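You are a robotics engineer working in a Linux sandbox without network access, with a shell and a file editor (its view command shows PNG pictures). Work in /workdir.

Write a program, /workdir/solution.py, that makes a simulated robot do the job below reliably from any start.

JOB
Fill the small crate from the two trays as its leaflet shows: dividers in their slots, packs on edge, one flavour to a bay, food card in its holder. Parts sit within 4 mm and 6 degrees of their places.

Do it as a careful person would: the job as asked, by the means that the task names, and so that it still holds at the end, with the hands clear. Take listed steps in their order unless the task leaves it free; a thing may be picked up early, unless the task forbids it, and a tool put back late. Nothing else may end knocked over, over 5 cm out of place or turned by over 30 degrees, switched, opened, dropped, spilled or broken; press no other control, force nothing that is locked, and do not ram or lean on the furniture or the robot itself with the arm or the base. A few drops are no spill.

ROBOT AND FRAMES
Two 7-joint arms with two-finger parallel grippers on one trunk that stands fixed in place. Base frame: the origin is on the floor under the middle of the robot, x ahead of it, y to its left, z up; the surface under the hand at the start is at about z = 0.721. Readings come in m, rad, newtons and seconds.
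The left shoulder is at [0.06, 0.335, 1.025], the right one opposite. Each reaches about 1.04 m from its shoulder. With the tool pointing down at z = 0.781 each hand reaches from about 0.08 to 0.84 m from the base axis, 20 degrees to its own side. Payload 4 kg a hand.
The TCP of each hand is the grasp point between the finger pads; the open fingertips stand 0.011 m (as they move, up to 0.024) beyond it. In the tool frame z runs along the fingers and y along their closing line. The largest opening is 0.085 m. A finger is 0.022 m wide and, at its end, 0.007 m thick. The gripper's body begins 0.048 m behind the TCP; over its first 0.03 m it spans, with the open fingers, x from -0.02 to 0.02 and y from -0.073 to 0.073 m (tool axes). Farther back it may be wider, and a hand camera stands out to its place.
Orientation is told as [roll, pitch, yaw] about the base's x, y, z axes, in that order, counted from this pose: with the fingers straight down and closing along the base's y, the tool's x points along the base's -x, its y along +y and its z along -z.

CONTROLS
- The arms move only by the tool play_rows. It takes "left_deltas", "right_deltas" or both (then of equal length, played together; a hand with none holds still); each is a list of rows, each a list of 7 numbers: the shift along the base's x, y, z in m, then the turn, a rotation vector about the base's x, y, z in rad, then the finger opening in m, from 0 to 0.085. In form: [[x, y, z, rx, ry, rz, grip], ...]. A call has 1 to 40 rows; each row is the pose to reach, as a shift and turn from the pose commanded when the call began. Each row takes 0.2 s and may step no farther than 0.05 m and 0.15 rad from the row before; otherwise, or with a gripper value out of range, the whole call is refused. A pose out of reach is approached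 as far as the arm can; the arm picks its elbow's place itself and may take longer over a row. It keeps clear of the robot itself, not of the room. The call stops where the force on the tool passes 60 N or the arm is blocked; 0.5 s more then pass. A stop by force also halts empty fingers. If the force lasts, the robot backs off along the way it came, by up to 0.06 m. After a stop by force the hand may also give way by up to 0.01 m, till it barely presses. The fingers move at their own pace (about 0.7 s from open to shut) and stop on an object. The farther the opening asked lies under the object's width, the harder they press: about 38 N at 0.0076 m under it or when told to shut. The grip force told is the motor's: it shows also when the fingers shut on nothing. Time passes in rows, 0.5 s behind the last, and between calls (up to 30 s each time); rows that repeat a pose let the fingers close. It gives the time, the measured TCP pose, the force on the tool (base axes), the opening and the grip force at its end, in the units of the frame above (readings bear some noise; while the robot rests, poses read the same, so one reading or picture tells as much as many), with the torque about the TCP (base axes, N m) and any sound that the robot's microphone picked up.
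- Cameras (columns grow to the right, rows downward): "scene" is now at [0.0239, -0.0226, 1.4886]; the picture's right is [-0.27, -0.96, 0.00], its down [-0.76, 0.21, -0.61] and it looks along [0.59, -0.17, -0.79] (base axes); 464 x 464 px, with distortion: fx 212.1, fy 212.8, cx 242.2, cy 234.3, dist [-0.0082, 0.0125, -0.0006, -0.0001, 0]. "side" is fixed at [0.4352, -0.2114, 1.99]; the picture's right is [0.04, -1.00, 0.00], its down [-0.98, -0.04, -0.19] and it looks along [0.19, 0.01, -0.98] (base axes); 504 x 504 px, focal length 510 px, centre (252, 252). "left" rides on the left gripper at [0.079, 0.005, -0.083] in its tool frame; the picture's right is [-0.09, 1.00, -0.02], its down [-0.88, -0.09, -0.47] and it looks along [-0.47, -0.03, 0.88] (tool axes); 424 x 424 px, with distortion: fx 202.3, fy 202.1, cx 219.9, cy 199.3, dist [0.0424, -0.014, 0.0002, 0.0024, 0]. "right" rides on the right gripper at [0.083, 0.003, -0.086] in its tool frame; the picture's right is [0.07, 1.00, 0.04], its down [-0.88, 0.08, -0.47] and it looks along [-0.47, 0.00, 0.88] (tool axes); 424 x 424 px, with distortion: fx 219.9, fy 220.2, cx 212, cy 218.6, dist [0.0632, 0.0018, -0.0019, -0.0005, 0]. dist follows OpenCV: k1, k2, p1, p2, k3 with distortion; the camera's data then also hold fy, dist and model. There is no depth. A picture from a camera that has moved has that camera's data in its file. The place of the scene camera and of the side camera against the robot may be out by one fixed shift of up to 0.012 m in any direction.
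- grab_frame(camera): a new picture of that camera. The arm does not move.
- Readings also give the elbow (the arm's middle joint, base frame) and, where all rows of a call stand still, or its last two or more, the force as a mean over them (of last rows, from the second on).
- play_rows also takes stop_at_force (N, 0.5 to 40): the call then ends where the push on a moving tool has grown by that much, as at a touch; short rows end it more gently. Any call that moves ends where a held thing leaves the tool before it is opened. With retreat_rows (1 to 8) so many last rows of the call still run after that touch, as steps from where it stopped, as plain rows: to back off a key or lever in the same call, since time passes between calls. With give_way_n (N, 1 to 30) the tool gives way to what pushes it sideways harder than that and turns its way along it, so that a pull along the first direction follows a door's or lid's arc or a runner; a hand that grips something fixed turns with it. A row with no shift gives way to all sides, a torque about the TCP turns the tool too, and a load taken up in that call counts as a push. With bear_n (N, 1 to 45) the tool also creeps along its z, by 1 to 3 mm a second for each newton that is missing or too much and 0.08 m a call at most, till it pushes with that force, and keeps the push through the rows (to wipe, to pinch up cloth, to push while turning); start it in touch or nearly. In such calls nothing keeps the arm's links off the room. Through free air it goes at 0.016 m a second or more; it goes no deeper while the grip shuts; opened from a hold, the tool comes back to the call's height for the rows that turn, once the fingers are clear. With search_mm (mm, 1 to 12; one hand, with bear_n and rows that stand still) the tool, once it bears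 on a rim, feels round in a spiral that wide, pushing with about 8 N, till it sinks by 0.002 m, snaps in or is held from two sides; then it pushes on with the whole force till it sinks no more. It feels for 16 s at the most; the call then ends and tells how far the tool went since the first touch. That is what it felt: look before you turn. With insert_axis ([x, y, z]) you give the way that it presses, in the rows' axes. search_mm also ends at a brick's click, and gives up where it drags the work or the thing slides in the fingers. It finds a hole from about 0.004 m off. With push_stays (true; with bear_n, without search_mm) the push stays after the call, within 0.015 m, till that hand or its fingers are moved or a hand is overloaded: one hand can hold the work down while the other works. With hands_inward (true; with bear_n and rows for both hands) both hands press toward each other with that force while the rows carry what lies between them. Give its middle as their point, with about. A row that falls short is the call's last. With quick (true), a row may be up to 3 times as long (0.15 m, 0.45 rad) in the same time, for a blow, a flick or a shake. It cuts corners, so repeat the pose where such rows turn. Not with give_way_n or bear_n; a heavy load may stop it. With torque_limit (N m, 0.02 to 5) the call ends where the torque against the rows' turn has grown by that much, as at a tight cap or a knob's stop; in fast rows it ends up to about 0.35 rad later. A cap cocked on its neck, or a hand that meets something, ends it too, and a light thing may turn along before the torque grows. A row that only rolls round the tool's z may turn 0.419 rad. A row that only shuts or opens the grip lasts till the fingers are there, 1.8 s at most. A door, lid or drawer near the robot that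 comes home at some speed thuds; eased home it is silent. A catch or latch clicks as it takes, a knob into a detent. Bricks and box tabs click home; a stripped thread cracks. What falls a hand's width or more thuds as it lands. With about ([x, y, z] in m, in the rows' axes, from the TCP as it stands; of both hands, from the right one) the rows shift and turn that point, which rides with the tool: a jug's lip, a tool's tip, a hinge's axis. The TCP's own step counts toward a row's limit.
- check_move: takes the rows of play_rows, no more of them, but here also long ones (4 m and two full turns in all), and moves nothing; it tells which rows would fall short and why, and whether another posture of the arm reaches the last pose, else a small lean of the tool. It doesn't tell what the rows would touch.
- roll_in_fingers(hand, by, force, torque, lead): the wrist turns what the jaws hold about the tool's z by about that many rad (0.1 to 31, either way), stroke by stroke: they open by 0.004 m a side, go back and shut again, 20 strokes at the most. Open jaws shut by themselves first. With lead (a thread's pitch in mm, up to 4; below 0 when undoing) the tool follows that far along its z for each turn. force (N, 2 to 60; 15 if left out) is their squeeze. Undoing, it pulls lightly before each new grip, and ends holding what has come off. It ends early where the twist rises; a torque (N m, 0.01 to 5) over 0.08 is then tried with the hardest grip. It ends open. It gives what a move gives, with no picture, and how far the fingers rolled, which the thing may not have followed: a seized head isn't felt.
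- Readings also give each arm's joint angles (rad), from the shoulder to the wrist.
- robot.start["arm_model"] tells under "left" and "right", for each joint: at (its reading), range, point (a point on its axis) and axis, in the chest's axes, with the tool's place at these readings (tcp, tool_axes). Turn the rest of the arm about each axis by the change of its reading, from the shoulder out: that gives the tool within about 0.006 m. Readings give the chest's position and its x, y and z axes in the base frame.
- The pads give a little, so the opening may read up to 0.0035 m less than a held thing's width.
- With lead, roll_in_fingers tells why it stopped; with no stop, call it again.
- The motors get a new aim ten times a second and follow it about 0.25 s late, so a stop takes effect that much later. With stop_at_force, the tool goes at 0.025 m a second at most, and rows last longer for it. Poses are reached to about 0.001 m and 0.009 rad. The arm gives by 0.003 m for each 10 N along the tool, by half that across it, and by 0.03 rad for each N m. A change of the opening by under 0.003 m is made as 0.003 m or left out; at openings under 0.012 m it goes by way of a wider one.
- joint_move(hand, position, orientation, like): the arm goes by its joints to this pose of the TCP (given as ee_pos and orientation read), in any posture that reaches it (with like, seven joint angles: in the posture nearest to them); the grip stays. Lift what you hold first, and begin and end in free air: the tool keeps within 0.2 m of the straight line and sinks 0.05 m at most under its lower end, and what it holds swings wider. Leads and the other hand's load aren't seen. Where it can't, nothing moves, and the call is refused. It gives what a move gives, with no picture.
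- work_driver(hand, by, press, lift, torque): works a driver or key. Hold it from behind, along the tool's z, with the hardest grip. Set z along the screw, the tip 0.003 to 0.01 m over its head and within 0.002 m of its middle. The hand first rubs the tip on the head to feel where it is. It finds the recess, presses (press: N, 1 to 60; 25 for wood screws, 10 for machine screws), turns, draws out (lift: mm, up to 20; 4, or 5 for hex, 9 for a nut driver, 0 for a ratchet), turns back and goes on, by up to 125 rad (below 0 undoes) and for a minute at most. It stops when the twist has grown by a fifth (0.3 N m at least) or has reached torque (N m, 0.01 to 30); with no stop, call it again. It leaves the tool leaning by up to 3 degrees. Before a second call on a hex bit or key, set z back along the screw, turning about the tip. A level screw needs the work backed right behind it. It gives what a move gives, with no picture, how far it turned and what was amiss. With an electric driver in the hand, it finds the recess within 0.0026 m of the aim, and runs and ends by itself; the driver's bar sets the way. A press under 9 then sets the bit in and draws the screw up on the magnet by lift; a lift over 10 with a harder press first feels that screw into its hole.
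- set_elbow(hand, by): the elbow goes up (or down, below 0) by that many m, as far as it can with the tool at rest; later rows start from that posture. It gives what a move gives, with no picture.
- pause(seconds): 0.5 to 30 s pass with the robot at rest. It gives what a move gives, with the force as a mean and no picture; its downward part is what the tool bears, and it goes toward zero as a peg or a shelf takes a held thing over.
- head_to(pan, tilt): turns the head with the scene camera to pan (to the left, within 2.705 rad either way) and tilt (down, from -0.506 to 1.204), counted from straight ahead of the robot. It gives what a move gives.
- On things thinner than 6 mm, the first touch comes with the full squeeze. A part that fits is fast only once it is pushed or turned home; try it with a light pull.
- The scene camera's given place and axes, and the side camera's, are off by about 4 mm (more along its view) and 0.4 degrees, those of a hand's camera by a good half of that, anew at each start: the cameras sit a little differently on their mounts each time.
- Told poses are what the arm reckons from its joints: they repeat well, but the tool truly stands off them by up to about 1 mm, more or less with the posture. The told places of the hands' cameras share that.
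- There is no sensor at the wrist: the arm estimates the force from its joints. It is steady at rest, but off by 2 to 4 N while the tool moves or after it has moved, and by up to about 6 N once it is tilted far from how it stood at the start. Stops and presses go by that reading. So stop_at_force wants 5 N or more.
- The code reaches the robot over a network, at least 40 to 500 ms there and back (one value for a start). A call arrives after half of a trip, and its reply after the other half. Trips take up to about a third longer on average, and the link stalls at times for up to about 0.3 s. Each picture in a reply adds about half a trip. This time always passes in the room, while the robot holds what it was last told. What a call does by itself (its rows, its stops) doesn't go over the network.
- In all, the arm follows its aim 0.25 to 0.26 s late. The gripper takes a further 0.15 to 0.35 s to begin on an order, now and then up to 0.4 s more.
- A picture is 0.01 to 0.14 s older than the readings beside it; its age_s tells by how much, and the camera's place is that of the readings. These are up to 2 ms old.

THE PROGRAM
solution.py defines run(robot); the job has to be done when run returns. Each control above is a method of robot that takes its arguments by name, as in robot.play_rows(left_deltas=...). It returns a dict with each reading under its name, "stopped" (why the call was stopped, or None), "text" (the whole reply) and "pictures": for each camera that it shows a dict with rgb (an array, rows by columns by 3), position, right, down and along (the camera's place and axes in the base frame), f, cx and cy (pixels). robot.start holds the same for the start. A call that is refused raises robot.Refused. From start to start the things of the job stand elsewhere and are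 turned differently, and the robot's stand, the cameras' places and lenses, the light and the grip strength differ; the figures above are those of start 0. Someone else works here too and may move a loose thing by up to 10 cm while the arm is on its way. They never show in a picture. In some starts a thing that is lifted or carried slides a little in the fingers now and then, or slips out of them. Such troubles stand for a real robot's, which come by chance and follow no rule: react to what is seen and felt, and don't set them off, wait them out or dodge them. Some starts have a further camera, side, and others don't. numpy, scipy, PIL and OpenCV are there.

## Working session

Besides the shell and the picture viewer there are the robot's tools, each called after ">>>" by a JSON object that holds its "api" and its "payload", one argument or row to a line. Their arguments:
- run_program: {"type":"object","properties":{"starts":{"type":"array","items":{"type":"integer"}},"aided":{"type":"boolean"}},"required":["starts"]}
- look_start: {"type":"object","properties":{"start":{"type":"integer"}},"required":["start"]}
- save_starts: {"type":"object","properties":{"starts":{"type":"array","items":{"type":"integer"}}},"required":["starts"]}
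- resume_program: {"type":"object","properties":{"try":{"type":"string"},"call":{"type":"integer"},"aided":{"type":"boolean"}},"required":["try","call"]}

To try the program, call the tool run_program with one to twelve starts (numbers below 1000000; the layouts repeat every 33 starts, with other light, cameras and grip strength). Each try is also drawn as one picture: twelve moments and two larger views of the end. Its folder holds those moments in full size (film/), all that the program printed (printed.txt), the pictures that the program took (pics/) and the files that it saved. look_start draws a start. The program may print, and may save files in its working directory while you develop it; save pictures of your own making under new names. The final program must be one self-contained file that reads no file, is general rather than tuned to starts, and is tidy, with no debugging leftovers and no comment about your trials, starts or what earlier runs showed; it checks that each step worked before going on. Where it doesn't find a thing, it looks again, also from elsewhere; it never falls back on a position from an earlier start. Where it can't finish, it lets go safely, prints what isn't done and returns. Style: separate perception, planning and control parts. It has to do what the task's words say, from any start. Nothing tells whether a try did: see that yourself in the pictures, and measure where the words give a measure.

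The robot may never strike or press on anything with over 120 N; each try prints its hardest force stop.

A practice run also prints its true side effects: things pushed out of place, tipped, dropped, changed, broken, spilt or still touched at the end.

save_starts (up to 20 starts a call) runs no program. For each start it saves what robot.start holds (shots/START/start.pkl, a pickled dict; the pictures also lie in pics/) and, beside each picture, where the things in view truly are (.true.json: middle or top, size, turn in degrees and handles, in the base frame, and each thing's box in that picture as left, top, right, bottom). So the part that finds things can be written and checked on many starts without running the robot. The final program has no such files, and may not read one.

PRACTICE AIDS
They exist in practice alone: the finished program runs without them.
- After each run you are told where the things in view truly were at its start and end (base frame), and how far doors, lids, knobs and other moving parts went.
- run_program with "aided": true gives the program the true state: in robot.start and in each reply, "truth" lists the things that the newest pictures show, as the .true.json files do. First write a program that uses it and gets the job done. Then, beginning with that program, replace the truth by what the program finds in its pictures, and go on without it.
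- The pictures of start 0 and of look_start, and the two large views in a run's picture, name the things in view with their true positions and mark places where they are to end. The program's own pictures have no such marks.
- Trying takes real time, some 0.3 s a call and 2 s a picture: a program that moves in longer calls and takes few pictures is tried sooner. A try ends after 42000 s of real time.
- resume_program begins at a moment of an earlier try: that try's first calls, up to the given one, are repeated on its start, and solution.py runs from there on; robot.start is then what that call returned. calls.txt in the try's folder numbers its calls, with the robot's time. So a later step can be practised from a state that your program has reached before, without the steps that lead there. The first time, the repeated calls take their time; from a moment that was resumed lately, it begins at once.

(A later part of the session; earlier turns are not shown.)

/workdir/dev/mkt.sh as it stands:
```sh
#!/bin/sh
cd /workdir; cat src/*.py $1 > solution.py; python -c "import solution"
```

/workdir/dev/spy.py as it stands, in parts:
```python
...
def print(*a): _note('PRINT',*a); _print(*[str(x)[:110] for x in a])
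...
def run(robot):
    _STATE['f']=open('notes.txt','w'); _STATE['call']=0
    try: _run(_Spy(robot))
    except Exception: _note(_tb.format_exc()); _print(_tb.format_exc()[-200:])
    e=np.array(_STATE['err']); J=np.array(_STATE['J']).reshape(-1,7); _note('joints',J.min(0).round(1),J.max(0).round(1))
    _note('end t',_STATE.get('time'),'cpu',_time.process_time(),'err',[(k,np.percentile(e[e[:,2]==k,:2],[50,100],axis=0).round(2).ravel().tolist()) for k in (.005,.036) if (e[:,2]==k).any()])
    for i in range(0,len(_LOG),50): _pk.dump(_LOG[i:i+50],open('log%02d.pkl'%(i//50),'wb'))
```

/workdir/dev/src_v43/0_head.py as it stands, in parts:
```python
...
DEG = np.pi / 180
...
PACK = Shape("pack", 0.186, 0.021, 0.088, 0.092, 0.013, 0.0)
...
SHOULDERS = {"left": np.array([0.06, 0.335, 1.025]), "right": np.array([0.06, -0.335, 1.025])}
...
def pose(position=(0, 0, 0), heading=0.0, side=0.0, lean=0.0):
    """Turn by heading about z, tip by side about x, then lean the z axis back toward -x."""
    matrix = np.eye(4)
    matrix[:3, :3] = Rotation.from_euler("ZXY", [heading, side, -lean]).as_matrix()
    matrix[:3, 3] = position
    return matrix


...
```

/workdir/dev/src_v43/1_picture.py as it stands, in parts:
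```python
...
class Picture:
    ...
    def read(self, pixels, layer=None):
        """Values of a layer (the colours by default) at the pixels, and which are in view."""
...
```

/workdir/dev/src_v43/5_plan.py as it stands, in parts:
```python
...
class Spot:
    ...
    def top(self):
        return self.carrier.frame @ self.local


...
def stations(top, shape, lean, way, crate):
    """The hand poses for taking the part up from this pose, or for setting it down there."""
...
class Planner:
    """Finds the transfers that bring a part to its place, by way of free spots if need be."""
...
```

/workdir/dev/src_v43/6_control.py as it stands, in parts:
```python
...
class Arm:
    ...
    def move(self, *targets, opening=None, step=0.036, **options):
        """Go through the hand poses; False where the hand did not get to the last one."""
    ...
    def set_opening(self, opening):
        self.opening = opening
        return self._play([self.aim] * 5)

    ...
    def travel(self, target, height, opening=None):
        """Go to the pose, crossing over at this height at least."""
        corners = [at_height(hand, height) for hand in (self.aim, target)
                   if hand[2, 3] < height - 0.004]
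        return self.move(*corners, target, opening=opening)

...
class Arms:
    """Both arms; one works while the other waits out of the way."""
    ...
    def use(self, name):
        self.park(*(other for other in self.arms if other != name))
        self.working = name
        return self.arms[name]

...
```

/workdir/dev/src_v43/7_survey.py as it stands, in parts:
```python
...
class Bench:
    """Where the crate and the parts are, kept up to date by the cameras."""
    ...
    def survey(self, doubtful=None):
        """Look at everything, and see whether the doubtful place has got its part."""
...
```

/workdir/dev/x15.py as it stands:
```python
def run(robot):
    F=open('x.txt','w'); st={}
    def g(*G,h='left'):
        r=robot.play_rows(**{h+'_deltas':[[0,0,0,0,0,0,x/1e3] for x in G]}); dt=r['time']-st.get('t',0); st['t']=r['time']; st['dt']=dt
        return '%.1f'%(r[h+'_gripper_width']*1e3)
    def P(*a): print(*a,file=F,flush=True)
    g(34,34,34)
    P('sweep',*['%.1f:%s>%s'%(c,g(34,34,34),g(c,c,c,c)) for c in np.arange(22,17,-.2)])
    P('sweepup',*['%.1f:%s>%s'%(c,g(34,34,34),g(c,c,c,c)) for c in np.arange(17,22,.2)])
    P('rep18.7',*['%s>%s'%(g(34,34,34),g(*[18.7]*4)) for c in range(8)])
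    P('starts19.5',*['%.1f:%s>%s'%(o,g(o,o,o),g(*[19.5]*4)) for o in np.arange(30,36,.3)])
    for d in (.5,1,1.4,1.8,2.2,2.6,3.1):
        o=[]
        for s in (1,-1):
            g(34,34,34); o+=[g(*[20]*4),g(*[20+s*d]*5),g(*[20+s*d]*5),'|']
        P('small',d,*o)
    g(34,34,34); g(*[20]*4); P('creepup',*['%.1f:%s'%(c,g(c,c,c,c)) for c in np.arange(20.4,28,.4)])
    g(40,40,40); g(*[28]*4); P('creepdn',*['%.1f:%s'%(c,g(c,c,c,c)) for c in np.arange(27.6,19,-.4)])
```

```bash
cd /workdir && tail -n 20 runs/045_start*/x.txt
```

```text
==> runs/045_start120/x.txt <==
va l 85.3>32.5 20.3/4.9 19.7/0.0!
st l 84.7>31.9 20.3/5.4 19.1/0.0!
pa l 85.3>31.9 20.0/0.6!
va r 85.3>31.6 20.0/0.3!
or r 85.3>31.9 20.3/5.7 20.9/4.0 20.0/1.4!
pa r 85.3>32.5 20.9/4.1 20.0/2.3!
st r 85.3>31.9 20.3/4.8 20.0/1.8!
va r 84.7>31.6 20.0/3.7!

==> runs/045_start134/x.txt <==
va l 85.2>32.0 20.4/5.0 19.2/0.2!
st l 85.2>31.6 20.0/0.0!
pa l 84.8>32.0 20.0/1.2!
st l 85.2>32.4 20.4/4.3 20.4/4.5 20.4/4.6 20.4/5.5 20.0/0.1!
or l 84.8>32.0 20.0/0.1!
va l 84.8>32.4 20.4/4.0 20.8/4.4 20.0/2.6!
pa l 85.2>32.4 20.4/4.4 20.0/0.1!
or r 85.2>32.0 20.4/4.3 20.4/5.0 20.0/0.1!
or r 85.2>32.4 20.4/4.2 20.4/5.0 20.0/0.0!
pa r 85.2>32.0 20.4/5.1 20.4/6.3 20.4/5.2 19.6/0.1!
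va r 84.8>32.0 20.8/4.9 20.4/4.8 20.4/1.1!

==> runs/045_start137/x.txt <==
va l 85.1>32.0 20.5/5.1 20.5/4.3 20.5/4.7 20.5/3.7 20.5/4.6 |18.45 19.5/7.7 19.5/8.4
st l 85.1>32.0 20.8/0.1!
pa l 85.1>31.7 19.5/0.1!
st l 85.1>31.7 19.8/0.1!
or l 85.1>31.7 19.2/0.0!
pa l 85.1>32.0 20.5/5.0 19.5/0.1!
pa l 85.1>32.3 20.5/4.4 19.8/0.0!
va r 85.1>31.7 19.5/0.1!
st r 85.1>32.0 20.5/4.5 19.2/0.1!
va r 85.1>32.3 20.5/5.0 20.5/5.4 20.5/4.4 20.5/4.9 19.8/0.0!
or r 85.1>32.0 20.8/0.0!

==> runs/045_start207/x.txt <==
va l 85.2>32.4 20.8/3.9 20.8/4.2 20.8/4.8 20.8/3.4 20.4/5.6 |18.45 20.4/6.4 20.4/5.7
st l 85.2>31.6 20.8/3.8 20.8/3.4 20.8/3.3 20.8/3.5 20.8/4.1 |18.55 20.8/6.5 20.4/5.3
pa l 85.2>32.0 20.8/2.8 20.8/3.4 20.8/3.4 20.8/3.0 20.8/3.8 |19.55 20.8/3.3 20.0/2.1!
st l 85.2>32.4 20.8/3.4 20.8/4.7 20.8/4.3 20.8/3.2 20.8/4.0 |18.45 20.4/6.4 20.4/6.7
or l 85.2>32.0 20.8/4.6 20.8/3.6 20.8/3.5 20.8/4.3 20.8/4.0 |18.55 20.4/6.1 20.4/6.8
or l 85.2>32.0 20.8/4.9 20.8/3.9 20.8/2.6 20.8/2.9 20.8/4.1 |19.55 20.8/2.5 20.8/3.9
or r 85.2>32.0 20.8/4.7 20.8/5.1 20.8/4.3 20.8/3.5 20.8/3.4 |18.45 20.4/6.8 20.4/5.7
pa r 84.8>32.4 20.8/4.4 20.8/2.9 20.8/4.3 20.8/3.1 20.8/4.4 |18.55 20.4/6.1 20.4/6.3
st r 84.8>31.6 20.8/3.2 20.8/3.9 20.8/3.3 20.8/2.9 20.8/2.9 |19.55 20.8/3.3 20.8/4.2
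pa r 85.2>32.4 20.8/3.7 20.8/3.3 20.8/3.7 20.8/2.7 20.8/2.9 |18.45 20.4/6.4 20.4/6.1
va r 85.2>32.4 20.8/3.9 20.8/4.3 19.2/0.0!
va r 85.2>32.4 20.8/3.6 20.8/4.2 20.8/4.8 20.8/4.3 21.2/3.5 |19.55 20.8/4.1 20.8/4.2
```

```bash
cd /workdir && cat > dev/x17.py <<'E'

def run(robot):
    arms=Arms(robot); b=Bench(robot,arms); F=open('x.txt','w')
    for a in arms.arms.values():
        o=[]
        for c in (0,31,32,33,34,0,33,32): a.set_opening(c/1e3); o.append('%d:%.1f'%(c,a.width*1e3))
        print(a.name,*o,file=F); a.set_opening(.085)
    b.survey(); P=Planner(b.crate.frame); n=0; rng=np.random.default_rng(1)
    for sp in b.stock:
        if sp.shape is not PACK or sp.holds in (None,'chocolate'): continue
        o=[(lean,arm,P.way(sp,arm,lean,P.UPRIGHT)) for lean in P.LEANS for arm in SHOULDERS]; o=[x for x in o if x[2]]
        if not o: continue
        lean,arm,(_,way)=o[0]; a=arms.use(arm); n+=1; v='AAB'[n%3]; out=[v]
        for k in range(6):
            at=stations(sp.top@pose((0,rng.normal()*.0007,0),rng.normal()*DEG),PACK,lean,way,b.crate.frame)
            if k==0: a.travel(at.above,arms.height,0 if v=='A' else .085)
            else: a.set_opening(0 if v=='A' else .085)
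            a.set_opening(.032); w1=a.width*1e3
            c=19.4 if v=='A' else 18+(w1+.01)%1+.1
            a.move(at.above,at.astride,step=.012); a.set_opening(c/1e3); bad='left' in a.stopped
            a.reply=robot.pause(seconds=1)
            out.append('%.1f>%.1f/%.1f%s'%(w1-30,a.width*1e3,a.squeeze,'!'*bad))
            stop=bad or a.squeeze<2
            a.set_opening(.032); a.move(at.above,step=.02)
            if stop: break
        print(sp.holds[:2],arm[0],*out,file=F,flush=True)
E
sh dev/mkt.sh dev/x17.py
```

```text
(no output)
```

>>> {"api": "run_program", "payload": {
  "starts": [134,137],
  "aided": true
}}

```text
start 134: the program ran to its end; ended at 828 s after 399 calls; force stops 0; side effects: order pandan broken; picture: runs/046_start134/film.png
truly, at the start (base frame, m): small blue crate middle [0.684, 0.119, 0.769], turned -83.0 degrees; card divider middle [0.516, 0.209, 0.756], turned -83.0 degrees; card divider middle [0.541, -0.006, 0.756], turned 97.0 degrees; card divider middle [0.487, 0.205, 0.756], turned -83.0 degrees; card divider middle [0.512, -0.009, 0.756], turned 97.0 degrees; food card middle [0.471, 0.095, 0.76], turned 97.0 degrees; vanilla tray pack middle [0.446, 0.439, 0.767], turned -83.0 degrees; strawberry tray pack middle [0.486, 0.444, 0.767], turned -83.0 degrees; pandan tray pack middle [0.526, 0.448, 0.767], turned -83.0 degrees; chocolate tray pack middle [0.566, 0.453, 0.767], turned -83.0 degrees; strawberry tray pack middle [0.605, 0.457, 0.767], turned -83.0 degrees; orange tray pack middle [0.645, 0.462, 0.767], turned -83.0 degrees; vanilla tray pack middle [0.685, 0.467, 0.767], turned 97.0 degrees; pandan tray pack middle [0.725, 0.471, 0.767], turned 97.0 degrees; chocolate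 tray pack middle [0.644, -0.241, 0.767], turned 100.0 degrees; pandan tray pack middle [0.605, -0.249, 0.767], turned -78.0 degrees
truly, at the end (base frame, m): small blue crate middle [0.684, 0.119, 0.769], turned -83.0 degrees; card divider middle [0.516, 0.209, 0.756], turned -83.0 degrees; card divider middle [0.541, -0.006, 0.756], turned 97.0 degrees; card divider middle [0.487, 0.205, 0.756], turned -83.0 degrees; card divider middle [0.512, -0.009, 0.756], turned 97.0 degrees; food card middle [0.471, 0.095, 0.76], turned 97.0 degrees; vanilla tray pack middle [0.447, 0.439, 0.767], turned -83.0 degrees; strawberry tray pack middle [0.486, 0.444, 0.767], turned -82.0 degrees; pandan tray pack middle [0.526, 0.448, 0.767], turned -82.0 degrees; chocolate tray pack middle [0.566, 0.453, 0.767], turned -83.0 degrees; strawberry tray pack middle [0.605, 0.457, 0.767], turned -85.0 degrees; orange tray pack middle [0.645, 0.461, 0.767], turned -83.0 degrees; vanilla tray pack middle [0.685, 0.467, 0.767], turned 95.0 degrees; pandan tray pack middle [0.724, 0.471, 0.767], turned 96.0 degrees; chocolate tray pack middle [0.644, -0.241, 0.767], turned 100.0 degrees; pandan tray pack middle [0.605, -0.249, 0.767], turned -78.0 degrees

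start 137: the program ran to its end; ended at 933 s after 406 calls; force stops 0; side effects: order pandan broken; picture: runs/046_start137/film.png
truly, at the start (base frame, m): small blue crate middle [0.7, 0.029, 0.779], turned -84.0 degrees; card divider middle [0.526, 0.133, 0.766], turned -82.0 degrees; card divider middle [0.554, -0.081, 0.766], turned 98.0 degrees; card divider middle [0.497, 0.129, 0.766], turned -82.0 degrees; card divider middle [0.525, -0.085, 0.766], turned 98.0 degrees; food card middle [0.475, 0.021, 0.77], turned 98.0 degrees; vanilla tray pack middle [0.451, 0.368, 0.777], turned -82.0 degrees; strawberry tray pack middle [0.491, 0.373, 0.777], turned -82.0 degrees; pandan tray pack middle [0.53, 0.379, 0.777], turned -82.0 degrees; chocolate tray pack middle [0.57, 0.385, 0.777], turned -82.0 degrees; strawberry tray pack middle [0.61, 0.39, 0.777], turned -82.0 degrees; orange tray pack middle [0.649, 0.396, 0.777], turned -82.0 degrees; vanilla tray pack middle [0.614, -0.321, 0.777], turned 98.0 degrees; pandan tray pack middle [0.728, 0.407, 0.777], turned 98.0 degrees; chocolate tray pack middle [0.733, -0.305, 0.777], turned 97.0 degrees; pandan tray pack middle [0.689, 0.401, 0.777], turned 98.0 degrees
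truly, at the end (base frame, m): small blue crate middle [0.7, 0.029, 0.779], turned -84.0 degrees; card divider middle [0.526, 0.133, 0.766], turned -82.0 degrees; card divider middle [0.554, -0.081, 0.766], turned 98.0 degrees; card divider middle [0.497, 0.129, 0.766], turned -82.0 degrees; card divider middle [0.525, -0.085, 0.766], turned 98.0 degrees; food card middle [0.475, 0.021, 0.77], turned 98.0 degrees; vanilla tray pack middle [0.45, 0.367, 0.777], turned -81.0 degrees; strawberry tray pack middle [0.49, 0.373, 0.777], turned -81.0 degrees; pandan tray pack middle [0.531, 0.379, 0.777], turned -84.0 degrees; chocolate tray pack middle [0.57, 0.385, 0.777], turned -82.0 degrees; strawberry tray pack middle [0.609, 0.39, 0.777], turned -82.0 degrees; orange tray pack middle [0.649, 0.396, 0.777], turned -82.0 degrees; vanilla tray pack middle [0.615, -0.321, 0.777], turned 97.0 degrees; pandan tray pack middle [0.728, 0.407, 0.777], turned 97.0 degrees; chocolate tray pack middle [0.733, -0.305, 0.777], turned 97.0 degrees; pandan tray pack middle [0.689, 0.401, 0.777], turned 97.0 degrees
```

```bash
cd /workdir && tail -n 20 runs/046_start*/x.txt
```

```text
==> runs/046_start134/x.txt <==
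left 0:0.0 31:30.8 32:30.8 33:34.0 34:34.0 0:0.0 33:32.8 32:32.8
right 0:0.0 31:30.8 32:30.8 33:34.0 34:34.0 0:0.0 33:32.8 32:32.8
va l A 2.0>20.4/5.0 2.0>20.4/5.4 2.0>20.4/5.7 2.0>20.4/5.3 2.0>20.4/5.2 2.0>20.4/5.5
st l B 2.0>20.0/7.9 2.4>20.4/7.1 2.0>20.4/7.8 2.4>20.4/7.1 2.0>20.4/6.9 2.4>20.4/6.8
pa l A 2.0>20.8/5.1 2.0>20.4/5.5 2.0>20.4/5.8 2.0>20.4/5.8 2.0>20.4/5.5 2.0>20.0/1.5!
st l A 2.0>20.0/0.1!
or l B 2.0>20.0/8.0 2.4>20.4/5.9 2.4>20.4/7.3 2.0>20.4/7.4 2.0>20.0/8.1 1.6>20.4/5.7
va l A 2.0>20.0/2.1!
pa l A 2.0>20.4/5.4 2.0>19.2/0.1!
or r B 2.4>20.4/6.5 1.6>20.4/5.6 2.0>20.0/7.8 1.6>20.4/6.7 1.6>20.4/5.8 1.6>20.4/5.4
or r A 2.0>20.4/5.8 2.0>20.4/5.1 2.0>20.4/5.2 2.0>19.2/0.2!
pa r A 2.0>20.4/5.5 2.0>20.4/5.5 2.0>19.6/2.3!
va r B 2.4>20.4/6.4 1.6>20.4/6.3 2.4>20.4/7.6 1.6>20.4/6.1 2.4>20.4/6.6 2.4>20.4/6.2

==> runs/046_start137/x.txt <==
left 0:0.0 31:30.7 32:30.7 33:33.9 34:33.9 0:0.0 33:32.6 32:32.6
right 0:0.0 31:30.7 32:30.7 33:33.9 34:33.9 0:0.0 33:32.6 32:32.6
va l A 2.0>20.5/5.2 2.0>20.5/5.2 2.0>20.5/5.2 2.0>20.5/5.6 2.0>20.5/5.2 2.0>20.5/5.6
st l B 1.7>20.5/5.8 1.7>20.5/5.4 2.0>19.8/8.0 2.0>19.8/8.2 2.0>19.8/7.9 2.0>19.8/8.5
pa l A 2.0>19.2/0.0!
st l A 2.0>20.5/5.2 2.0>19.8/2.6!
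or l B 2.0>19.8/8.0 2.0>19.8/7.9 2.3>19.8/6.8 1.7>19.8/5.6 2.3>19.8/6.9 1.7>19.8/5.4
pa l A 2.0>19.8/2.2!
pa l A 2.0>20.5/5.9 2.0>20.5/4.9 2.0>20.5/6.2 2.0>20.5/5.5 2.0>20.5/5.5 2.0>20.5/5.2
va r B 1.7>20.5/6.4 2.0>20.5/8.3 2.0>19.8/8.4 2.3>20.5/6.4 2.0>19.8/8.0 1.7>20.5/6.0
st r A 2.0>20.5/5.4 2.0>19.8/2.1!
va r A 2.0>20.5/5.9 2.0>20.5/5.3 2.0>20.5/5.2 2.0>20.5/5.5 2.0>20.5/5.5 2.0>20.5/6.0
or r B 2.3>20.5/7.2 2.0>19.8/7.6 2.0>19.8/7.4 2.3>19.8/6.7 2.0>19.8/8.0 2.0>19.8/7.4
```

```bash
cd /workdir && python - <<'E'
s=open('dev/x17.py').read()
a=s.index('    for a in arms'); b=s.index('    b.survey()')
s=s[:a]+s[b:]
s=s.replace("0 if v=='A' else .085","0").replace("c=19.4 if v=='A' else 18+(w1+.01)%1+.1","c=19.15 if v=='A' else 18.15").replace("range(6)","range(8)").replace("'%.1f>%.1f/%.1f%s'%(w1-30,a.width*1e3,a.squeeze,'!'*bad)","'%.1f%s'%(a.squeeze,'!'*bad)")
open('dev/x18.py','w').write(s)
E
sh dev/mkt.sh dev/x18.py
```

```text
(no output)
```

>>> {"api": "run_program", "payload": {
  "starts": [134,137,118],
  "aided": true
}}

```text
start 134: the program ran to its end; ended at 1336 s after 668 calls; force stops 0; side effects: none; picture: runs/047_start134/film.png
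truly, at the start (base frame, m): small blue crate middle [0.684, 0.119, 0.769], turned -83.0 degrees; card divider middle [0.516, 0.209, 0.756], turned -83.0 degrees; card divider middle [0.541, -0.006, 0.756], turned 97.0 degrees; card divider middle [0.487, 0.205, 0.756], turned -83.0 degrees; card divider middle [0.512, -0.009, 0.756], turned 97.0 degrees; food card middle [0.471, 0.095, 0.76], turned 97.0 degrees; vanilla tray pack middle [0.446, 0.439, 0.767], turned -83.0 degrees; strawberry tray pack middle [0.486, 0.444, 0.767], turned -83.0 degrees; pandan tray pack middle [0.526, 0.448, 0.767], turned -83.0 degrees; chocolate tray pack middle [0.566, 0.453, 0.767], turned -83.0 degrees; strawberry tray pack middle [0.605, 0.457, 0.767], turned -83.0 degrees; orange tray pack middle [0.645, 0.462, 0.767], turned -83.0 degrees; vanilla tray pack middle [0.685, 0.467, 0.767], turned 97.0 degrees; pandan tray pack middle [0.725, 0.471, 0.767], turned 97.0 degrees; chocolate tray pack middle [0.644, -0.241, 0.767], turned 100.0 degrees; pandan tray pack middle [0.605, -0.249, 0.767], turned -78.0 degrees
truly, at the end (base frame, m): small blue crate middle [0.684, 0.119, 0.769], turned -83.0 degrees; card divider middle [0.516, 0.209, 0.756], turned -83.0 degrees; card divider middle [0.541, -0.006, 0.756], turned 97.0 degrees; card divider middle [0.487, 0.205, 0.756], turned -83.0 degrees; card divider middle [0.512, -0.009, 0.756], turned 97.0 degrees; food card middle [0.471, 0.095, 0.76], turned 97.0 degrees; vanilla tray pack middle [0.447, 0.439, 0.767], turned -83.0 degrees; strawberry tray pack middle [0.486, 0.444, 0.767], turned -85.0 degrees; pandan tray pack middle [0.526, 0.448, 0.767], turned -84.0 degrees; chocolate tray pack middle [0.566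, 0.453, 0.767], turned -84.0 degrees; strawberry tray pack middle [0.605, 0.458, 0.767], turned -85.0 degrees; orange tray pack middle [0.645, 0.461, 0.767], turned -84.0 degrees; vanilla tray pack middle [0.685, 0.466, 0.767], turned 95.0 degrees; pandan tray pack middle [0.724, 0.471, 0.767], turned 97.0 degrees; chocolate tray pack middle [0.644, -0.241, 0.767], turned 101.0 degrees; pandan tray pack middle [0.606, -0.249, 0.767], turned -78.0 degrees

start 137: the program ran to its end; ended at 1483 s after 668 calls; force stops 0; side effects: none; picture: runs/047_start137/film.png
truly, at the start (base frame, m): small blue crate middle [0.7, 0.029, 0.779], turned -84.0 degrees; card divider middle [0.526, 0.133, 0.766], turned -82.0 degrees; card divider middle [0.554, -0.081, 0.766], turned 98.0 degrees; card divider middle [0.497, 0.129, 0.766], turned -82.0 degrees; card divider middle [0.525, -0.085, 0.766], turned 98.0 degrees; food card middle [0.475, 0.021, 0.77], turned 98.0 degrees; vanilla tray pack middle [0.451, 0.368, 0.777], turned -82.0 degrees; strawberry tray pack middle [0.491, 0.373, 0.777], turned -82.0 degrees; pandan tray pack middle [0.53, 0.379, 0.777], turned -82.0 degrees; chocolate tray pack middle [0.57, 0.385, 0.777], turned -82.0 degrees; strawberry tray pack middle [0.61, 0.39, 0.777], turned -82.0 degrees; orange tray pack middle [0.649, 0.396, 0.777], turned -82.0 degrees; vanilla tray pack middle [0.614, -0.321, 0.777], turned 98.0 degrees; pandan tray pack middle [0.728, 0.407, 0.777], turned 98.0 degrees; chocolate tray pack middle [0.733, -0.305, 0.777], turned 97.0 degrees; pandan tray pack middle [0.689, 0.401, 0.777], turned 98.0 degrees
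truly, at the end (base frame, m): small blue crate middle [0.7, 0.029, 0.779], turned -84.0 degrees; card divider middle [0.526, 0.133, 0.766], turned -82.0 degrees; card divider middle [0.554, -0.081, 0.766], turned 98.0 degrees; card divider middle [0.497, 0.129, 0.766], turned -82.0 degrees; card divider middle [0.525, -0.085, 0.766], turned 98.0 degrees; food card middle [0.475, 0.021, 0.77], turned 98.0 degrees; vanilla tray pack middle [0.451, 0.368, 0.777], turned -81.0 degrees; strawberry tray pack middle [0.489, 0.373, 0.777], turned -83.0 degrees; pandan tray pack middle [0.53, 0.379, 0.777], turned -82.0 degrees; chocolate tray pack middle [0.57, 0.385, 0.777], turned -82.0 degrees; strawberry tray pack middle [0.609, 0.391, 0.777], turned -83.0 degrees; orange tray pack middle [0.649, 0.396, 0.777], turned -82.0 degrees; vanilla tray pack middle [0.615, -0.321, 0.777], turned 98.0 degrees; pandan tray pack middle [0.728, 0.407, 0.777], turned 98.0 degrees; chocolate tray pack middle [0.733, -0.305, 0.777], turned 97.0 degrees; pandan tray pack middle [0.689, 0.401, 0.777], turned 97.0 degrees

start 118: the program ran to its end; ended at 1054 s after 500 calls; force stops 0; side effects: none; picture: runs/047_start118/film.png
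truly, at the start (base frame, m): small blue crate middle [0.766, -0.211, 0.762], turned -99.0 degrees; card divider middle [0.628, -0.08, 0.749], turned -99.0 degrees; card divider middle [0.594, -0.293, 0.749], turned 81.0 degrees; card divider middle [0.6, -0.075, 0.749], turned -99.0 degrees; card divider middle [0.566, -0.288, 0.749], turned 81.0 degrees; food card middle [0.564, -0.169, 0.753], turned 83.0 degrees; vanilla tray pack middle [0.624, 0.171, 0.76], turned -99.0 degrees; strawberry tray pack middle [0.664, 0.164, 0.76], turned -99.0 degrees; pandan tray pack middle [0.703, 0.158, 0.76], turned -99.0 degrees; chocolate tray pack middle [0.743, 0.151, 0.76], turned -99.0 degrees; strawberry tray pack middle [0.782, 0.145, 0.76], turned -99.0 degrees; orange tray pack middle [0.822, 0.138, 0.76], turned -99.0 degrees; vanilla tray pack middle [0.861, 0.131, 0.76], turned 81.0 degrees; pandan tray pack middle [0.9, 0.125, 0.76], turned 81.0 degrees; chocolate tray pack middle [0.543, -0.529, 0.76], turned 83.0 degrees; pandan tray pack middle [0.742, -0.552, 0.76], turned 83.0 degrees
truly, at the end (base frame, m): small blue crate middle [0.766, -0.211, 0.762], turned -99.0 degrees; card divider middle [0.628, -0.08, 0.749], turned -99.0 degrees; card divider middle [0.594, -0.293, 0.749], turned 81.0 degrees; card divider middle [0.6, -0.075, 0.749], turned -99.0 degrees; card divider middle [0.566, -0.288, 0.749], turned 81.0 degrees; food card middle [0.564, -0.169, 0.753], turned 83.0 degrees; vanilla tray pack middle [0.626, 0.171, 0.76], turned -99.0 degrees; strawberry tray pack middle [0.664, 0.165, 0.76], turned -100.0 degrees; pandan tray pack middle [0.704, 0.158, 0.76], turned -100.0 degrees; chocolate tray pack middle [0.743, 0.151, 0.76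], turned -99.0 degrees; strawberry tray pack middle [0.783, 0.144, 0.76], turned -100.0 degrees; orange tray pack middle [0.822, 0.138, 0.76], turned -100.0 degrees; vanilla tray pack middle [0.862, 0.131, 0.76], turned 80.0 degrees; pandan tray pack middle [0.901, 0.125, 0.76], turned 80.0 degrees; chocolate tray pack middle [0.544, -0.529, 0.76], turned 83.0 degrees; pandan tray pack middle [0.743, -0.552, 0.76], turned 83.0 degrees
```

```bash
cd /workdir && tail -n 20 runs/047_start*/x.txt; grep -B3 "reaching down" runs/043_start{118,120,200,222}/notes.txt | grep -v PRINT | cut -d/ -f2- | sed 's/_start//; s/notes.txt//' | cut -c1-230
```

```text
==> runs/047_start118/x.txt <==
va l A 5.6 5.4 5.6 5.6 4.9 5.0 5.4 5.4
st l B 7.5 7.5 8.1 8.0 7.5 7.2 7.5 7.6
pa l A 5.7 5.7 5.8 5.6 5.5 4.8 5.0 5.2
va r A 5.1 5.6 5.6 4.8 5.5 5.3 5.3 5.8
or r B 8.1 7.9 8.0 8.6 7.8 8.3 7.9 8.2
st r A 5.3 5.6 5.3 5.6 5.4 5.4 5.7 5.0
or r A 5.3 5.4 5.0 5.3 5.5 6.0 5.5 5.1
pa r B 8.4 8.2 7.7 8.3 8.4 8.2 8.3 7.8

==> runs/047_start134/x.txt <==
va l A 5.0 5.4 5.0 5.2 5.5 5.5 5.2 5.2
st l B 8.1 8.0 7.8 8.2 8.5 8.2 8.1 7.9
pa l A 5.9 4.8 5.4 5.1 4.5 5.3 4.9 5.2
st l A 5.3 4.8 4.6 5.6 5.3 5.5 5.5 5.6
or l B 7.8 8.1 7.7 8.1 7.9 7.9 7.8 8.2
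va l A 4.5 4.7 5.5 5.4 5.6 5.7 4.7 5.4
pa l A 5.4 5.2 5.5 5.3 4.9 5.5 5.0 4.9
or r B 7.3 7.5 8.1 7.5 7.5 7.8 7.8 7.9
or r A 5.6 5.1 5.2 5.5 5.3 5.2 5.2 5.3
pa r A 5.3 5.6 5.7 5.6 5.7 5.3 5.5 5.3
va r B 7.3 7.9 7.6 8.0 7.8 7.9 7.4 7.9

==> runs/047_start137/x.txt <==
va l A 5.5 5.6 5.4 5.6 5.1 5.2 5.6 5.8
st l B 8.3 8.4 8.0 8.4 7.7 7.9 8.0 8.0
pa l A 5.8 5.4 4.9 5.3 5.6 5.6 5.9 5.3
st l A 5.5 5.4 5.6 6.1 5.9 5.7 5.9 5.8
or l B 7.7 7.5 7.5 7.9 7.6 7.7 7.6 7.8
pa l A 5.5 5.7 5.7 5.6 5.0 6.0 5.0 5.8
pa l A 5.7 5.8 5.3 5.7 5.6 5.8 5.3 6.2
va r B 8.0 8.1 8.0 8.3 8.1 7.8 8.3 8.6
st r A 5.4 5.5 5.4 5.7 5.9 5.5 5.6 5.4
va r A 6.4 5.4 5.1 5.4 6.0 5.6 5.5 5.4
or r B 7.8 7.8 7.8 7.9 8.1 8.0 7.9 7.9
043118/-T call 254 t 627.5 vanilla right lean 30 [ 0. -0. -0. -0.] [0. 0. 0. 0.] [-125.  353.] > [  0. -24.]
043118/-  locate #78  0.0 -0.0 0.0|0.0 0.0 -0.0 s0.88 TRUE vani -0.6 -0.1 0.0|0.1 0.0 -0.0 t0
043118/-  ! 257 right t 636.9 stopped in row 13 (right hand): the force on the tool changed by as much as [] [-0.4, 0.8, 1.4] tip [-123.  341.  110.]
--
043120/-T call 116 t 314.1 strawberry left lean 25 [ 0. -0. -0. -0.] [ 0. -0. -0. -0.] [-166.  425.] > [  0. 156.]
043120/-  locate #38  0.3 0.2 0.0|-0.4 0.0 -0.0 s0.90 TRUE stra -0.3 -0.7 0.1|-0.3 0.0 -0.0 t0
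043120/-  ! 119 left t 323.4 stopped in row 13 (left hand): the force on the tool changed by as much as  [] [0.5, 1.3, 3.0] tip [-167.  414.  107.]
--
043120/-T call 192 t 497.1 strawberry left lean 25 [ 0. -4. -4. -0.] [ 0. -0. -0. -0.] [-46. 407.] > [ -0. 132.]
043120/-  locate #69  0.0 0.0 0.0|0.0 0.0 -0.0 s0.90 TRUE stra -0.3 -1.6 0.1|-0.1 0.0 -0.0 t0
043120/-  ! 195 left t 506.9 stopped in row 13 (left hand): the force on the tool changed by as much as  [] [-0.1, 2.7, -1.0] tip [-47. 397. 112.]
--
043120/-T call 255 t 645.2 strawberry left lean 25 [ 0. -4. -4. -0.] [ 0. -0. -0. -0.] [-46. 408.] > [  0. 132.]
043120/-  locate #96  -0.0 0.1 0.0|-0.1 0.0 -0.0 s0.88 TRUE stra -0.3 -1.8 0.0|-0.1 0.0 -0.0 t0
043120/-  ! 258 left t 661.3 stopped in row 13 (left hand): the force on the tool changed by as much as  [] [-0.5, 3.0, -0.2] tip [-48. 397. 111.]
--
043120/-T call 318 t 798.8 strawberry left lean 25 [ 0. -4. -4. -0.] [ 0. -0. -0. -0.] [-46. 408.] > [  0. 132.]
043120/-  locate #123  0.1 0.1 0.0|-0.1 0.0 -0.0 s0.87 TRUE stra -0.5 -1.5 0.4|-0.2 0.0 -0.0 t0
043120/-  ! 321 left t 815.0 stopped in row 13 (left hand): the force on the tool changed by as much as  [] [-0.2, 1.2, -1.9] tip [-46. 398. 112.]
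--
043120/-T call 381 t 953.5 strawberry left lean 25 [ 0. -4. -4. -0.] [ 0. -0. -0. -0.] [-46. 407.] > [  0. 132.]
043120/-  locate #150  0.0 0.1 0.0|-0.0 0.0 -0.0 s0.88 TRUE stra -0.5 -1.7 -0.2|-0.1 0.0 -0.0 t0
043120/-  ! 384 left t 969.8 stopped in row 13 (left hand): the force on the tool changed by as much as  [] [-0.9, 0.3, 0.5] tip [-47. 397. 112.]
--
043200/-T call 183 t 483.6 pandan right lean 25 [ 0. -0. -0. -0.] [0. 0. 0. 0.] [-128. -358.] > [-0. 54.]
043200/-  locate #55  0.2 -0.0 0.0|0.1 0.0 -0.0 s0.84 TRUE pand -0.3 -0.0 0.5|0.2 0.0 -0.0 t0
043200/-  ! 186 right t 493.0 stopped in row 13 (right hand): the force on the tool changed by as much as [] [0.4, -1.6, 2.3] tip [-127. -367.  111.]
--
043200/-T call 247 t 632.5 pandan right lean 25 [ 0. -0. -0. -0.] [0. 0. 0. 0.] [-128. -356.] > [ 0. 54.]
043200/-  locate #82  0.1 0.1 -0.0|0.2 0.0 -0.0 s0.82 TRUE pand -0.1 -0.1 -0.1|0.2 0.0 -0.0 t0
043200/-  ! 250 right t 644.1 stopped in row 13 (right hand): the force on the tool changed by as much as [] [0.7, -1.3, 3.9] tip [-127. -365.  110.]
--
043222/-T call 118 t 330.9 strawberry left lean 5 [ 0. -0. -0. -0.] [ 0. -0. -0. -0.] [-42. 382.] > [ -0. 156.]
043222/-  locate #38  0.1 0.3 0.0|0.1 0.0 -0.0 s0.82 TRUE stra -0.2 -0.1 0.1|0.0 0.0 -0.0 t0
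043222/-  ! 121 left t 341.9 stopped in row 13 (left hand): the force on the tool changed by as much as  [] [2.1, -1.0, -0.5] tip [-40. 380. 109.]
```

```bash
cd /workdir && grep -n "^ *19[45]\b" runs/043_start120/calls.txt | cut -c1-900; sed -n 194,196p runs/043_start120/calls.txt | cut -c1-700; grep -c "reaching down" runs/0{19,32}_*/printed.txt | tr '\n' ' '; grep -h "reaching down" runs/0{19,32}_*/printed.txt | cut -c1-80; grep -n "astride\|0.032" dev/src_v32/8_job.py | head; cat dev/vv.py
```

```text
194:194 503.1 s grab_frame
195:195 506.9 s play_rows
194 503.1 s grab_frame
195 506.9 s play_rows
196 508.7 s play_rows
runs/019_start100/printed.txt:0 runs/019_start105/printed.txt:0 runs/019_start113/printed.txt:0 runs/019_start118/printed.txt:0 runs/019_start119/printed.txt:0 runs/019_start120/printed.txt:10 runs/019_start122/printed.txt:0 runs/019_start129/printed.txt:0 runs/019_start131/printed.txt:9 runs/019_start99/printed.txt:0 runs/032_start100/printed.txt:0 runs/032_start118/printed.txt:2 runs/032_start119/printed.txt:0 runs/032_start120/printed.txt:0 runs/032_start131/printed.txt:1 runs/032_start134/printed.txt:0 runs/032_start137/printed.txt:0 runs/032_start141/printed.txt:0 runs/032_start149/printed.txt:0 runs/032_start154/printed.txt:0 strawberry pack 3: reaching down: stopped in row 13 (left hand): the force on th
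strawberry pack 3: reaching down: stopped in row 13 (left hand): the force on th
pandan pack 2: reaching down: stopped in row 12 (left hand): the force on the to
pandan pack 2: reaching down: stopped in row 13 (left hand): the force on the to
pandan pack 2: reaching down: stopped in row 13 (left hand): the force on the to
pandan pack 2: reaching down: stopped in row 13 (left hand): the force on the to
pandan pack 3: reaching down: stopped in row 11 (left hand): the force on the to
pandan pack 3: reaching down: stopped in row 11 (left hand): the force on the to
pandan pack 3: reaching down: stopped in row 11 (left hand): the force on the to
pandan pack 3: reaching down: stopped in row 10 (left hand): the force on the to
pandan pack 1: reaching down: stopped in row 13 (right hand): the force on the t
pandan pack 3: reaching down: stopped in row 13 (right hand): the force on the t
vanilla pack 3: reaching down: stopped in row 13 (left hand): the force on the t
vanilla pack 3: reaching down: stopped in row 12 (left hand): the force on the t
vanilla pack 3: reaching down: stopped in row 12 (left hand): the force on the t
vanilla pack 3: reaching down: stopped in row 12 (left hand): the force on the t
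orange pack 2: reaching down: stopped in row 12 (right hand): the force on the t
orange pack 2: reaching down: stopped in row 12 (right hand): the force on the t
orange pack 2: reaching down: stopped in row 12 (right hand): the force on the t
strawberry pack 3: reaching down: stopped in row 13 (right hand): the force on t
strawberry pack 3: reaching down: stopped in row 13 (right hand): the force on t
vanilla pack 3: reaching down: stopped in row 13 (left hand): the force on the t
5:Openings = namedtuple("Openings", "astride tipping gripping releasing")
73:                             self.openings.astride + 0.005 * abs(way.side)), "going to a part")
79:        self.need(arm.move(at.above, at.astride, step=0.005, stop_at_force=FIRM_TOUCH),
175:        arm.set_opening(self.openings.releasing if target.wants else self.openings.astride)
exec(open('dev/d.py').read())
def entry(run,i):
    d=pickle.load(open(f'runs/{run}/log{i//50:02d}.pkl','rb'))[i%50]
    q=d['p']; q['clear']=np.unpackbits(q['clear']).reshape(q['rgb'].shape[:2]); d['p']=mk(q); return d
def runname(r): return r if '_' in r else sorted(glob.glob(f'runs/*_start{r}/log00.pkl'))[-1][5:-10]
if sys.argv[0].endswith('vv.py'):
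    s=float(sys.argv[2]); ims=[]
    for a in sys.argv[3:]:
        r,I=a.split(':')
        for i in I.split(','):
            im=cv2.resize(show(entry(runname(r),int(i))['p'].rgb,.8),None,fx=s,fy=s,interpolation=cv2.INTER_CUBIC); cv2.putText(im,r+':'+i,(3,14),0,.5,(0,255,255),1); ims.append(im)
    if os.path.exists('v/a.png'): os.remove('v/a.png')
    cv2.imwrite('v/a.png',mont(ims,int(sys.argv[1])))
```

```bash
cd /workdir && cat src/7_survey.py
```

```text
# ======================================================================================
# Keeping track of the work
# ======================================================================================

# Views for the left arm, mirrored for the right: the x and y aimed at in the crate's frame, the
# heading, the height of the fingertips over the rim and the lean, with angles in degrees.
CRATE_VIEWS = ((0, 0.03, 0, 0.16, 0), (0, 0.10, 0, 0.10, 25), (0, 0.10, 55, 0.08, 0),
               (0, 0.10, -45, 0.09, 0), (0, 0.08, -90, 0.14, 20), (0, 0.12, -90, 0.10, -10))
RACK_VIEWS = ((-0.125, 0.04, -90, 0.09, 0), (-0.255, 0.04, -90, 0.09, 0), (-0.19, 0.06, 0, 0.11, 0))
TRAY_VIEWS = ((-0.10, 0.36, -90, 0.17, 0), (0.02, 0.37, -90, 0.15, 0))
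SIDES = {"left": 1, "right": -1}

# Each further look for a thing is taken from other places and searches farther round.
Look = namedtuple("Look", "shift reach turn levels")
LOOKS = (Look((0, 0, 0), 0.0, 0.0, (0, TRAY_RIB)),
         Look((0.04, 0.06, 0.02), 0.10, 16 * DEG, (0, TRAY_RIB)),
         Look((-0.05, -0.06, 0.02), 0.10, 16 * DEG, (0, TRAY_RIB, 0.008, -0.008)))


def restock(known, packs):
    """A tray with these packs, which keeps the free slots of the known one."""
    slots = [pack.top for pack in packs]
    if known and packs:
        def misfit(motion):
            agreed = sum(spot.holds == pack.flavour and distance(motion @ spot.top, pack.top) < 0.012
                         for spot, pack in product(known.spots, packs))
            return distance(motion @ known.frame, known.frame) - agreed

        motion = min((rigid_fit([spot.top], slots[:1]) for spot in known.spots), key=misfit)
        slots += [motion @ spot.top for spot in known.spots
                  if all(distance(motion @ spot.top, pack.top) > 0.025 for pack in packs)]
    elif known:
        slots = [spot.top for spot in known.spots]
    order = sorted(range(len(slots)), key=lambda index: slots[index][0, 3])
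    tray = Carrier(slots[order[len(order) // 2]], is_tray=True)
    for index in order:
        tray.add(relative(tray.frame, slots[index]), PACK,
                 holds=packs[index].flavour if index < len(packs) else None,
                 nearer=tray.spots[-1] if tray.spots else None)
    return tray


def alone(top, shape, kind):
    """The spot of a part that stands by itself."""
    return Carrier(top).add(np.eye(4), shape, holds=kind)


def misplacement(top, place):
    """How far a part stands off its place, as a share of what the job allows."""
    turn = np.linalg.norm(turn_between(facing(top, place.top), place.top))
    return max(distance(top, place.top) / ALLOWED_SHIFT, turn / ALLOWED_TURN)


class Bench:
    """Where the crate and the parts are, kept up to date by the cameras."""

    def __init__(self, robot, arms):
        self.robot, self.arms = robot, arms
        self.crate = Carrier(pose((WORK_AHEAD, 0, TABLE_GUESS)))
        self.places, self.stands = lay_out(self.crate)
        self.trays, self.racked, self.strays = {}, [], []
        self.layout = None

    @property
    def stock(self):
        """The trays' slots, full or free, and the parts that stand by themselves."""
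        return ([spot for tray in self.trays.values() for spot in tray.spots]
                + [spot for spot in self.racked + self.strays if spot.holds])

    def knows_every_part(self):
        spots = self.places + self.stands + self.stock
        return sum(spot.holds is not None for spot in spots) == len(self.places)

    def wanted(self, shape):
        """The kinds of the parts of this shape that the crate's places still want."""
        return [place.wants for place in self.places if place.shape is shape and not place.holds]

    def views(self, name, table, frame):
        """Pictures by one hand from those views of the table that it reaches."""
        side, pictures = SIDES[name], []
        for x, y, heading, standoff, lean in table:
            hand = view_pose(name, apply(frame, (x, y * side, RIM_HEIGHT)),
                             heading_of(frame) + heading * side * DEG, standoff, lean * DEG, frame)
            if hand is not None:
                arm = self.arms.use(name)
                arm.travel(hand, self.arms.height, WIDE_OPEN)
                pictures.append(arm.look())
        return pictures

    def survey(self, doubtful=None):
        """Look at everything, and see whether the doubtful place has got its part."""
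        pictures = self.find_crate()
        if doubtful:
            doubtful.holds = doubtful.wants if self.inspect(doubtful, pictures[-1:]) else None
        self.strays = [alone(top, DIVIDER, DIVIDER.name) for top in self.stray_dividers(pictures)]
        count = len(self.wanted(DIVIDER) + self.wanted(CARD)) - len(self.strays)
        self.racked = self.seek(RACK_VIEWS, self.racked_parts, count)
        packs = self.stray_packs(pictures)
        count = len(self.wanted(PACK)) - len(packs)
        self.take_in_packs(packs + self.seek(TRAY_VIEWS, self.tray_packs, count))

    def spot_crate(self):
        """The crate's rough pose from the head, which turns if it does not see it."""
        guess = pose((WORK_AHEAD, 0, self.crate.frame[2, 3]))
        for head in (None, (0.0, 0.9), (0.5, 0.9), (-0.5, 0.9)):
            if head:
                self.robot.head_to(pan=head[0], tilt=head[1])
            scene = [Picture(self.robot.grab_frame(camera="scene")["pictures"]["scene"])]
            crate, _ = search_crate(scene, guess, (0.25, 0.42), 40 * DEG, 0.016)
            crate, score = search_crate(scene, crate, (0.03, 0.03), 6 * DEG, 0.004)
            if score > 0.45:
                return crate
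        raise Trouble("the small crate is not to be seen")

    def find_crate(self):
        """Fit the crate and calibrate the hands' cameras on its rim; gives the pictures."""
        for look, enough in zip(LOOKS, (0.75, 0.65, 0.5)):
            self.arms.park()
            crate = self.spot_crate()
            groups = [self.views(name, CRATE_VIEWS, shifted(crate, look.shift)) for name in SIDES]
            pictures = sum(groups, [])
            if not all(groups):
                continue
            crate, _ = search_crate(pictures, crate, (0.04, 0.032), 4 * DEG, 0.004,
                                    span(0.02, 0.004))
            crate, mounts, share = RIM.calibrate(groups, crate)
            if share > enough:
                break
        else:
            raise Trouble("the hands' cameras do not show the crate's rim")
        self.crate.frame = crate
        self.layout = crate if self.layout is None else at_height(self.layout, crate[2, 3])
        self.arms.height = crate[2, 3] + RIM_HEIGHT + 0.04
        for arm, mount, group in zip(self.arms.arms.values(), mounts, groups):
            arm.mount, arm.white = mount, white_of(group)
            for picture in group:
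                picture.white = arm.white
        return pictures

    def seek(self, table, find, count):
        """What a finder sees from the table's views, looking again while it is short of count."""
        found = []
        for look in LOOKS:
            if len(found) < count:
                pictures = {name: self.views(name, table, shifted(self.layout, look.shift))
                            for name in self.arms.working_first()}
                found = max(found, find(pictures, look), key=len)
        return found

    def over_crate(self, top):
        return not apart(top, self.crate.frame, RIM_OUTER)

    def is_placed(self, top, shape):
        return any(distance(top, place.top) < 0.012 for place in self.places
                   if place.holds and place.shape is shape)

    def stray_dividers(self, pictures):
        """Poses of the dividers that two pictures show in the crate but not in their slots."""
        if not self.wanted(DIVIDER):
            return []
        level = raised(self.crate.frame, CRATE_FLOOR + DIVIDER.height)
        found = [pair for picture in pictures
                 if abs(heading_of(relative(level, picture.hand))) < 20 * DEG
                 for pair in find_dividers_across(picture, level)]
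        return [top for _, top in keep_best(found, DIVIDER_GAPS) if not self.is_placed(top, DIVIDER)
                and sum(distance(top, other) < 0.005 for _, other in found) > 1]

    def stray_packs(self, pictures):
        """The packs that stand in the crate but not in their places, each paired with no tray."""
        level = raised(self.crate.frame, CRATE_FLOOR + PACK.height)
        return [(fit_pack(pictures, top, flavour, ON_THE_LEVEL), None) for _, top, flavour
                in find_packs(pictures, level, (0.03, RIM_INNER[1] - 0.008), 10 * DEG)
                if not self.is_placed(top, PACK)]

    def racked_parts(self, pictures, look):
        """The spots of the card and the dividers that wait in front of the crate."""
        spots = []
        for shape in filter(self.wanted, (CARD, DIVIDER)):
            level = self.layout @ pose((-0.195, 0, shape.rest_top), np.pi / 2)
            found = find_thin_parts(sum(pictures.values(), []), level,
                                    np.add((0.16, 0.07), look.reach), 9 * DEG + look.turn, shape)
            least = 0.38 if shape is CARD else 0.27
            tops = [top for score, top in found if score > least and not self.over_crate(top)
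                    and all(apart(top, spot.top, (0.1, 0.006)) for spot in spots)]
            spots += [alone(top, shape, shape.name) for top in tops[:len(self.wanted(shape))]]
        return spots

    def tray_packs(self, pictures, look):
        """The packs beside the crate, each with its tray; one too high or too low is in none."""
        packs = []
        for name, side in SIDES.items():
            level = self.layout @ pose((-0.06, 0.36 * side, PACK.rest_top), np.pi / 2)
            found = [pack for height in look.levels for pack in find_packs(
                pictures[name], raised(level, height), np.add((0.11, 0.22), look.reach),
                16 * DEG + look.turn) if not self.over_crate(pack.top)]
            for _, top, flavour in keep_best(found, PACK_GAPS):
                if abs((top - level)[2, 3]) > 0.001:
                    top = fit_pack(pictures[name], top, flavour, AT_ANY_HEIGHT).top
                tray = name if abs((top - level)[2, 3]) < 0.005 else None
                if tray:
                    top = at_height(top, level[2, 3])
                packs.append((fit_pack(pictures[name], top, flavour, ON_THE_LEVEL), tray))
        return packs

    def take_in_packs(self, packs):
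        """Note the (pack, tray) pairs; of more than the crate wants, the most plainly seen."""
        wanted, kept = self.wanted(PACK), {tray: [] for tray in (None, *SIDES)}
        for pack, tray in sorted(packs, key=lambda pair: -pair[0].score):
            if pack.flavour in wanted:
                wanted.remove(pack.flavour)
                kept[tray].append(pack)
        self.strays += [alone(pack.top, PACK, pack.flavour) for pack in kept[None]]
        self.trays = {name: restock(self.trays.get(name), kept[name])
                      for name in SIDES if kept[name] or name in self.trays}

    def follow_crate(self, picture, guess=None):
        """Refit the crate to a hand's picture; False unless it shows a long and a short side."""
        guess = self.crate.frame if guess is None else guess
        for windows in ((2, 2), (6, 3, 2)):
            crate = RIM.fit(picture, guess, windows)
            if (RIM.support(picture, crate) >= (30, 22)).all():
                self.crate.frame = crate
                return True
        return False

    def regain_crate(self, picture):
        """Find the crate in a hand's picture after it has been moved."""
        crate, _ = search_crate([picture], self.crate.frame, (0.12, 0.12), 24 * DEG, 0.008)
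        crate, _ = search_crate([picture], crate, (0.012, 0.012), 3 * DEG, 0.003)
        return self.follow_crate(picture, crate)

    @staticmethod
    def follow_tray(picture, tray):
        """Refit a tray to the packs in a hand's picture, and give those packs' own poses."""
        seen = {}
        for _, top, flavour in find_packs([picture], tray.frame, (0.025, 0.19), 4 * DEG):
            for spot in tray.spots:
                if spot.holds == flavour and abs(relative(spot.top, top)[1, 3]) < 0.016:
                    top = fit_pack([picture], top, flavour, ON_THE_LEVEL).top
                    seen[spot] = facing(top, spot.top)
        if seen:
            tray.frame = rigid_fit([spot.top for spot in seen], seen.values()) @ tray.frame
        return seen

    def locate(self, picture, spot):
        """The pose of the part at this spot, or None where the picture does not show it."""
        if spot.carrier.is_tray:
            return self.follow_tray(picture, spot.carrier).get(spot)
        if spot.shape is not PACK:
            found = find_strips([picture], spot.top, (0, 0.007), 2.4 * DEG, spot.shape,
                                0.4 if spot.wants else 0.25)
            return found[0][1] if found else None
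        for _, top, flavour in find_packs([picture], spot.top, (0.012, 0.011), 4 * DEG):
            if flavour == (spot.holds or spot.wants):
                return fit_pack([picture], top, flavour, ON_THE_LEVEL).top
        return None

    def sightings(self, place, pictures):
        """The last of the pictures, then new ones of a place in the crate, which join them."""
        yield from pictures[-1:]
        x, y = place.local[:2, 3]
        along = -np.degrees(heading_of(place.local))
        for name in sorted(SIDES, key=lambda name: -SIDES[name] * place.top[1, 3]):
            for aside, lean in ((0.0, 0), (-0.02, 20)):
                view = (x, y * SIDES[name] + aside, along, 0.07, lean)
                for picture in self.views(name, [view], self.crate.frame):
                    pictures.append(picture)
                    yield picture

    def inspect(self, place, pictures):
        """Whether the right part sits in this place; in doubt it is seen from several sides."""
        shares = []
        for picture in self.sightings(place, pictures):
            self.follow_crate(picture)
            top = self.locate(picture, place)
            if top is not None:
                shares.append(misplacement(top, place))
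                if np.median(shares) < 0.75:
                    break
        return bool(shares) and np.median(shares) < 1
```

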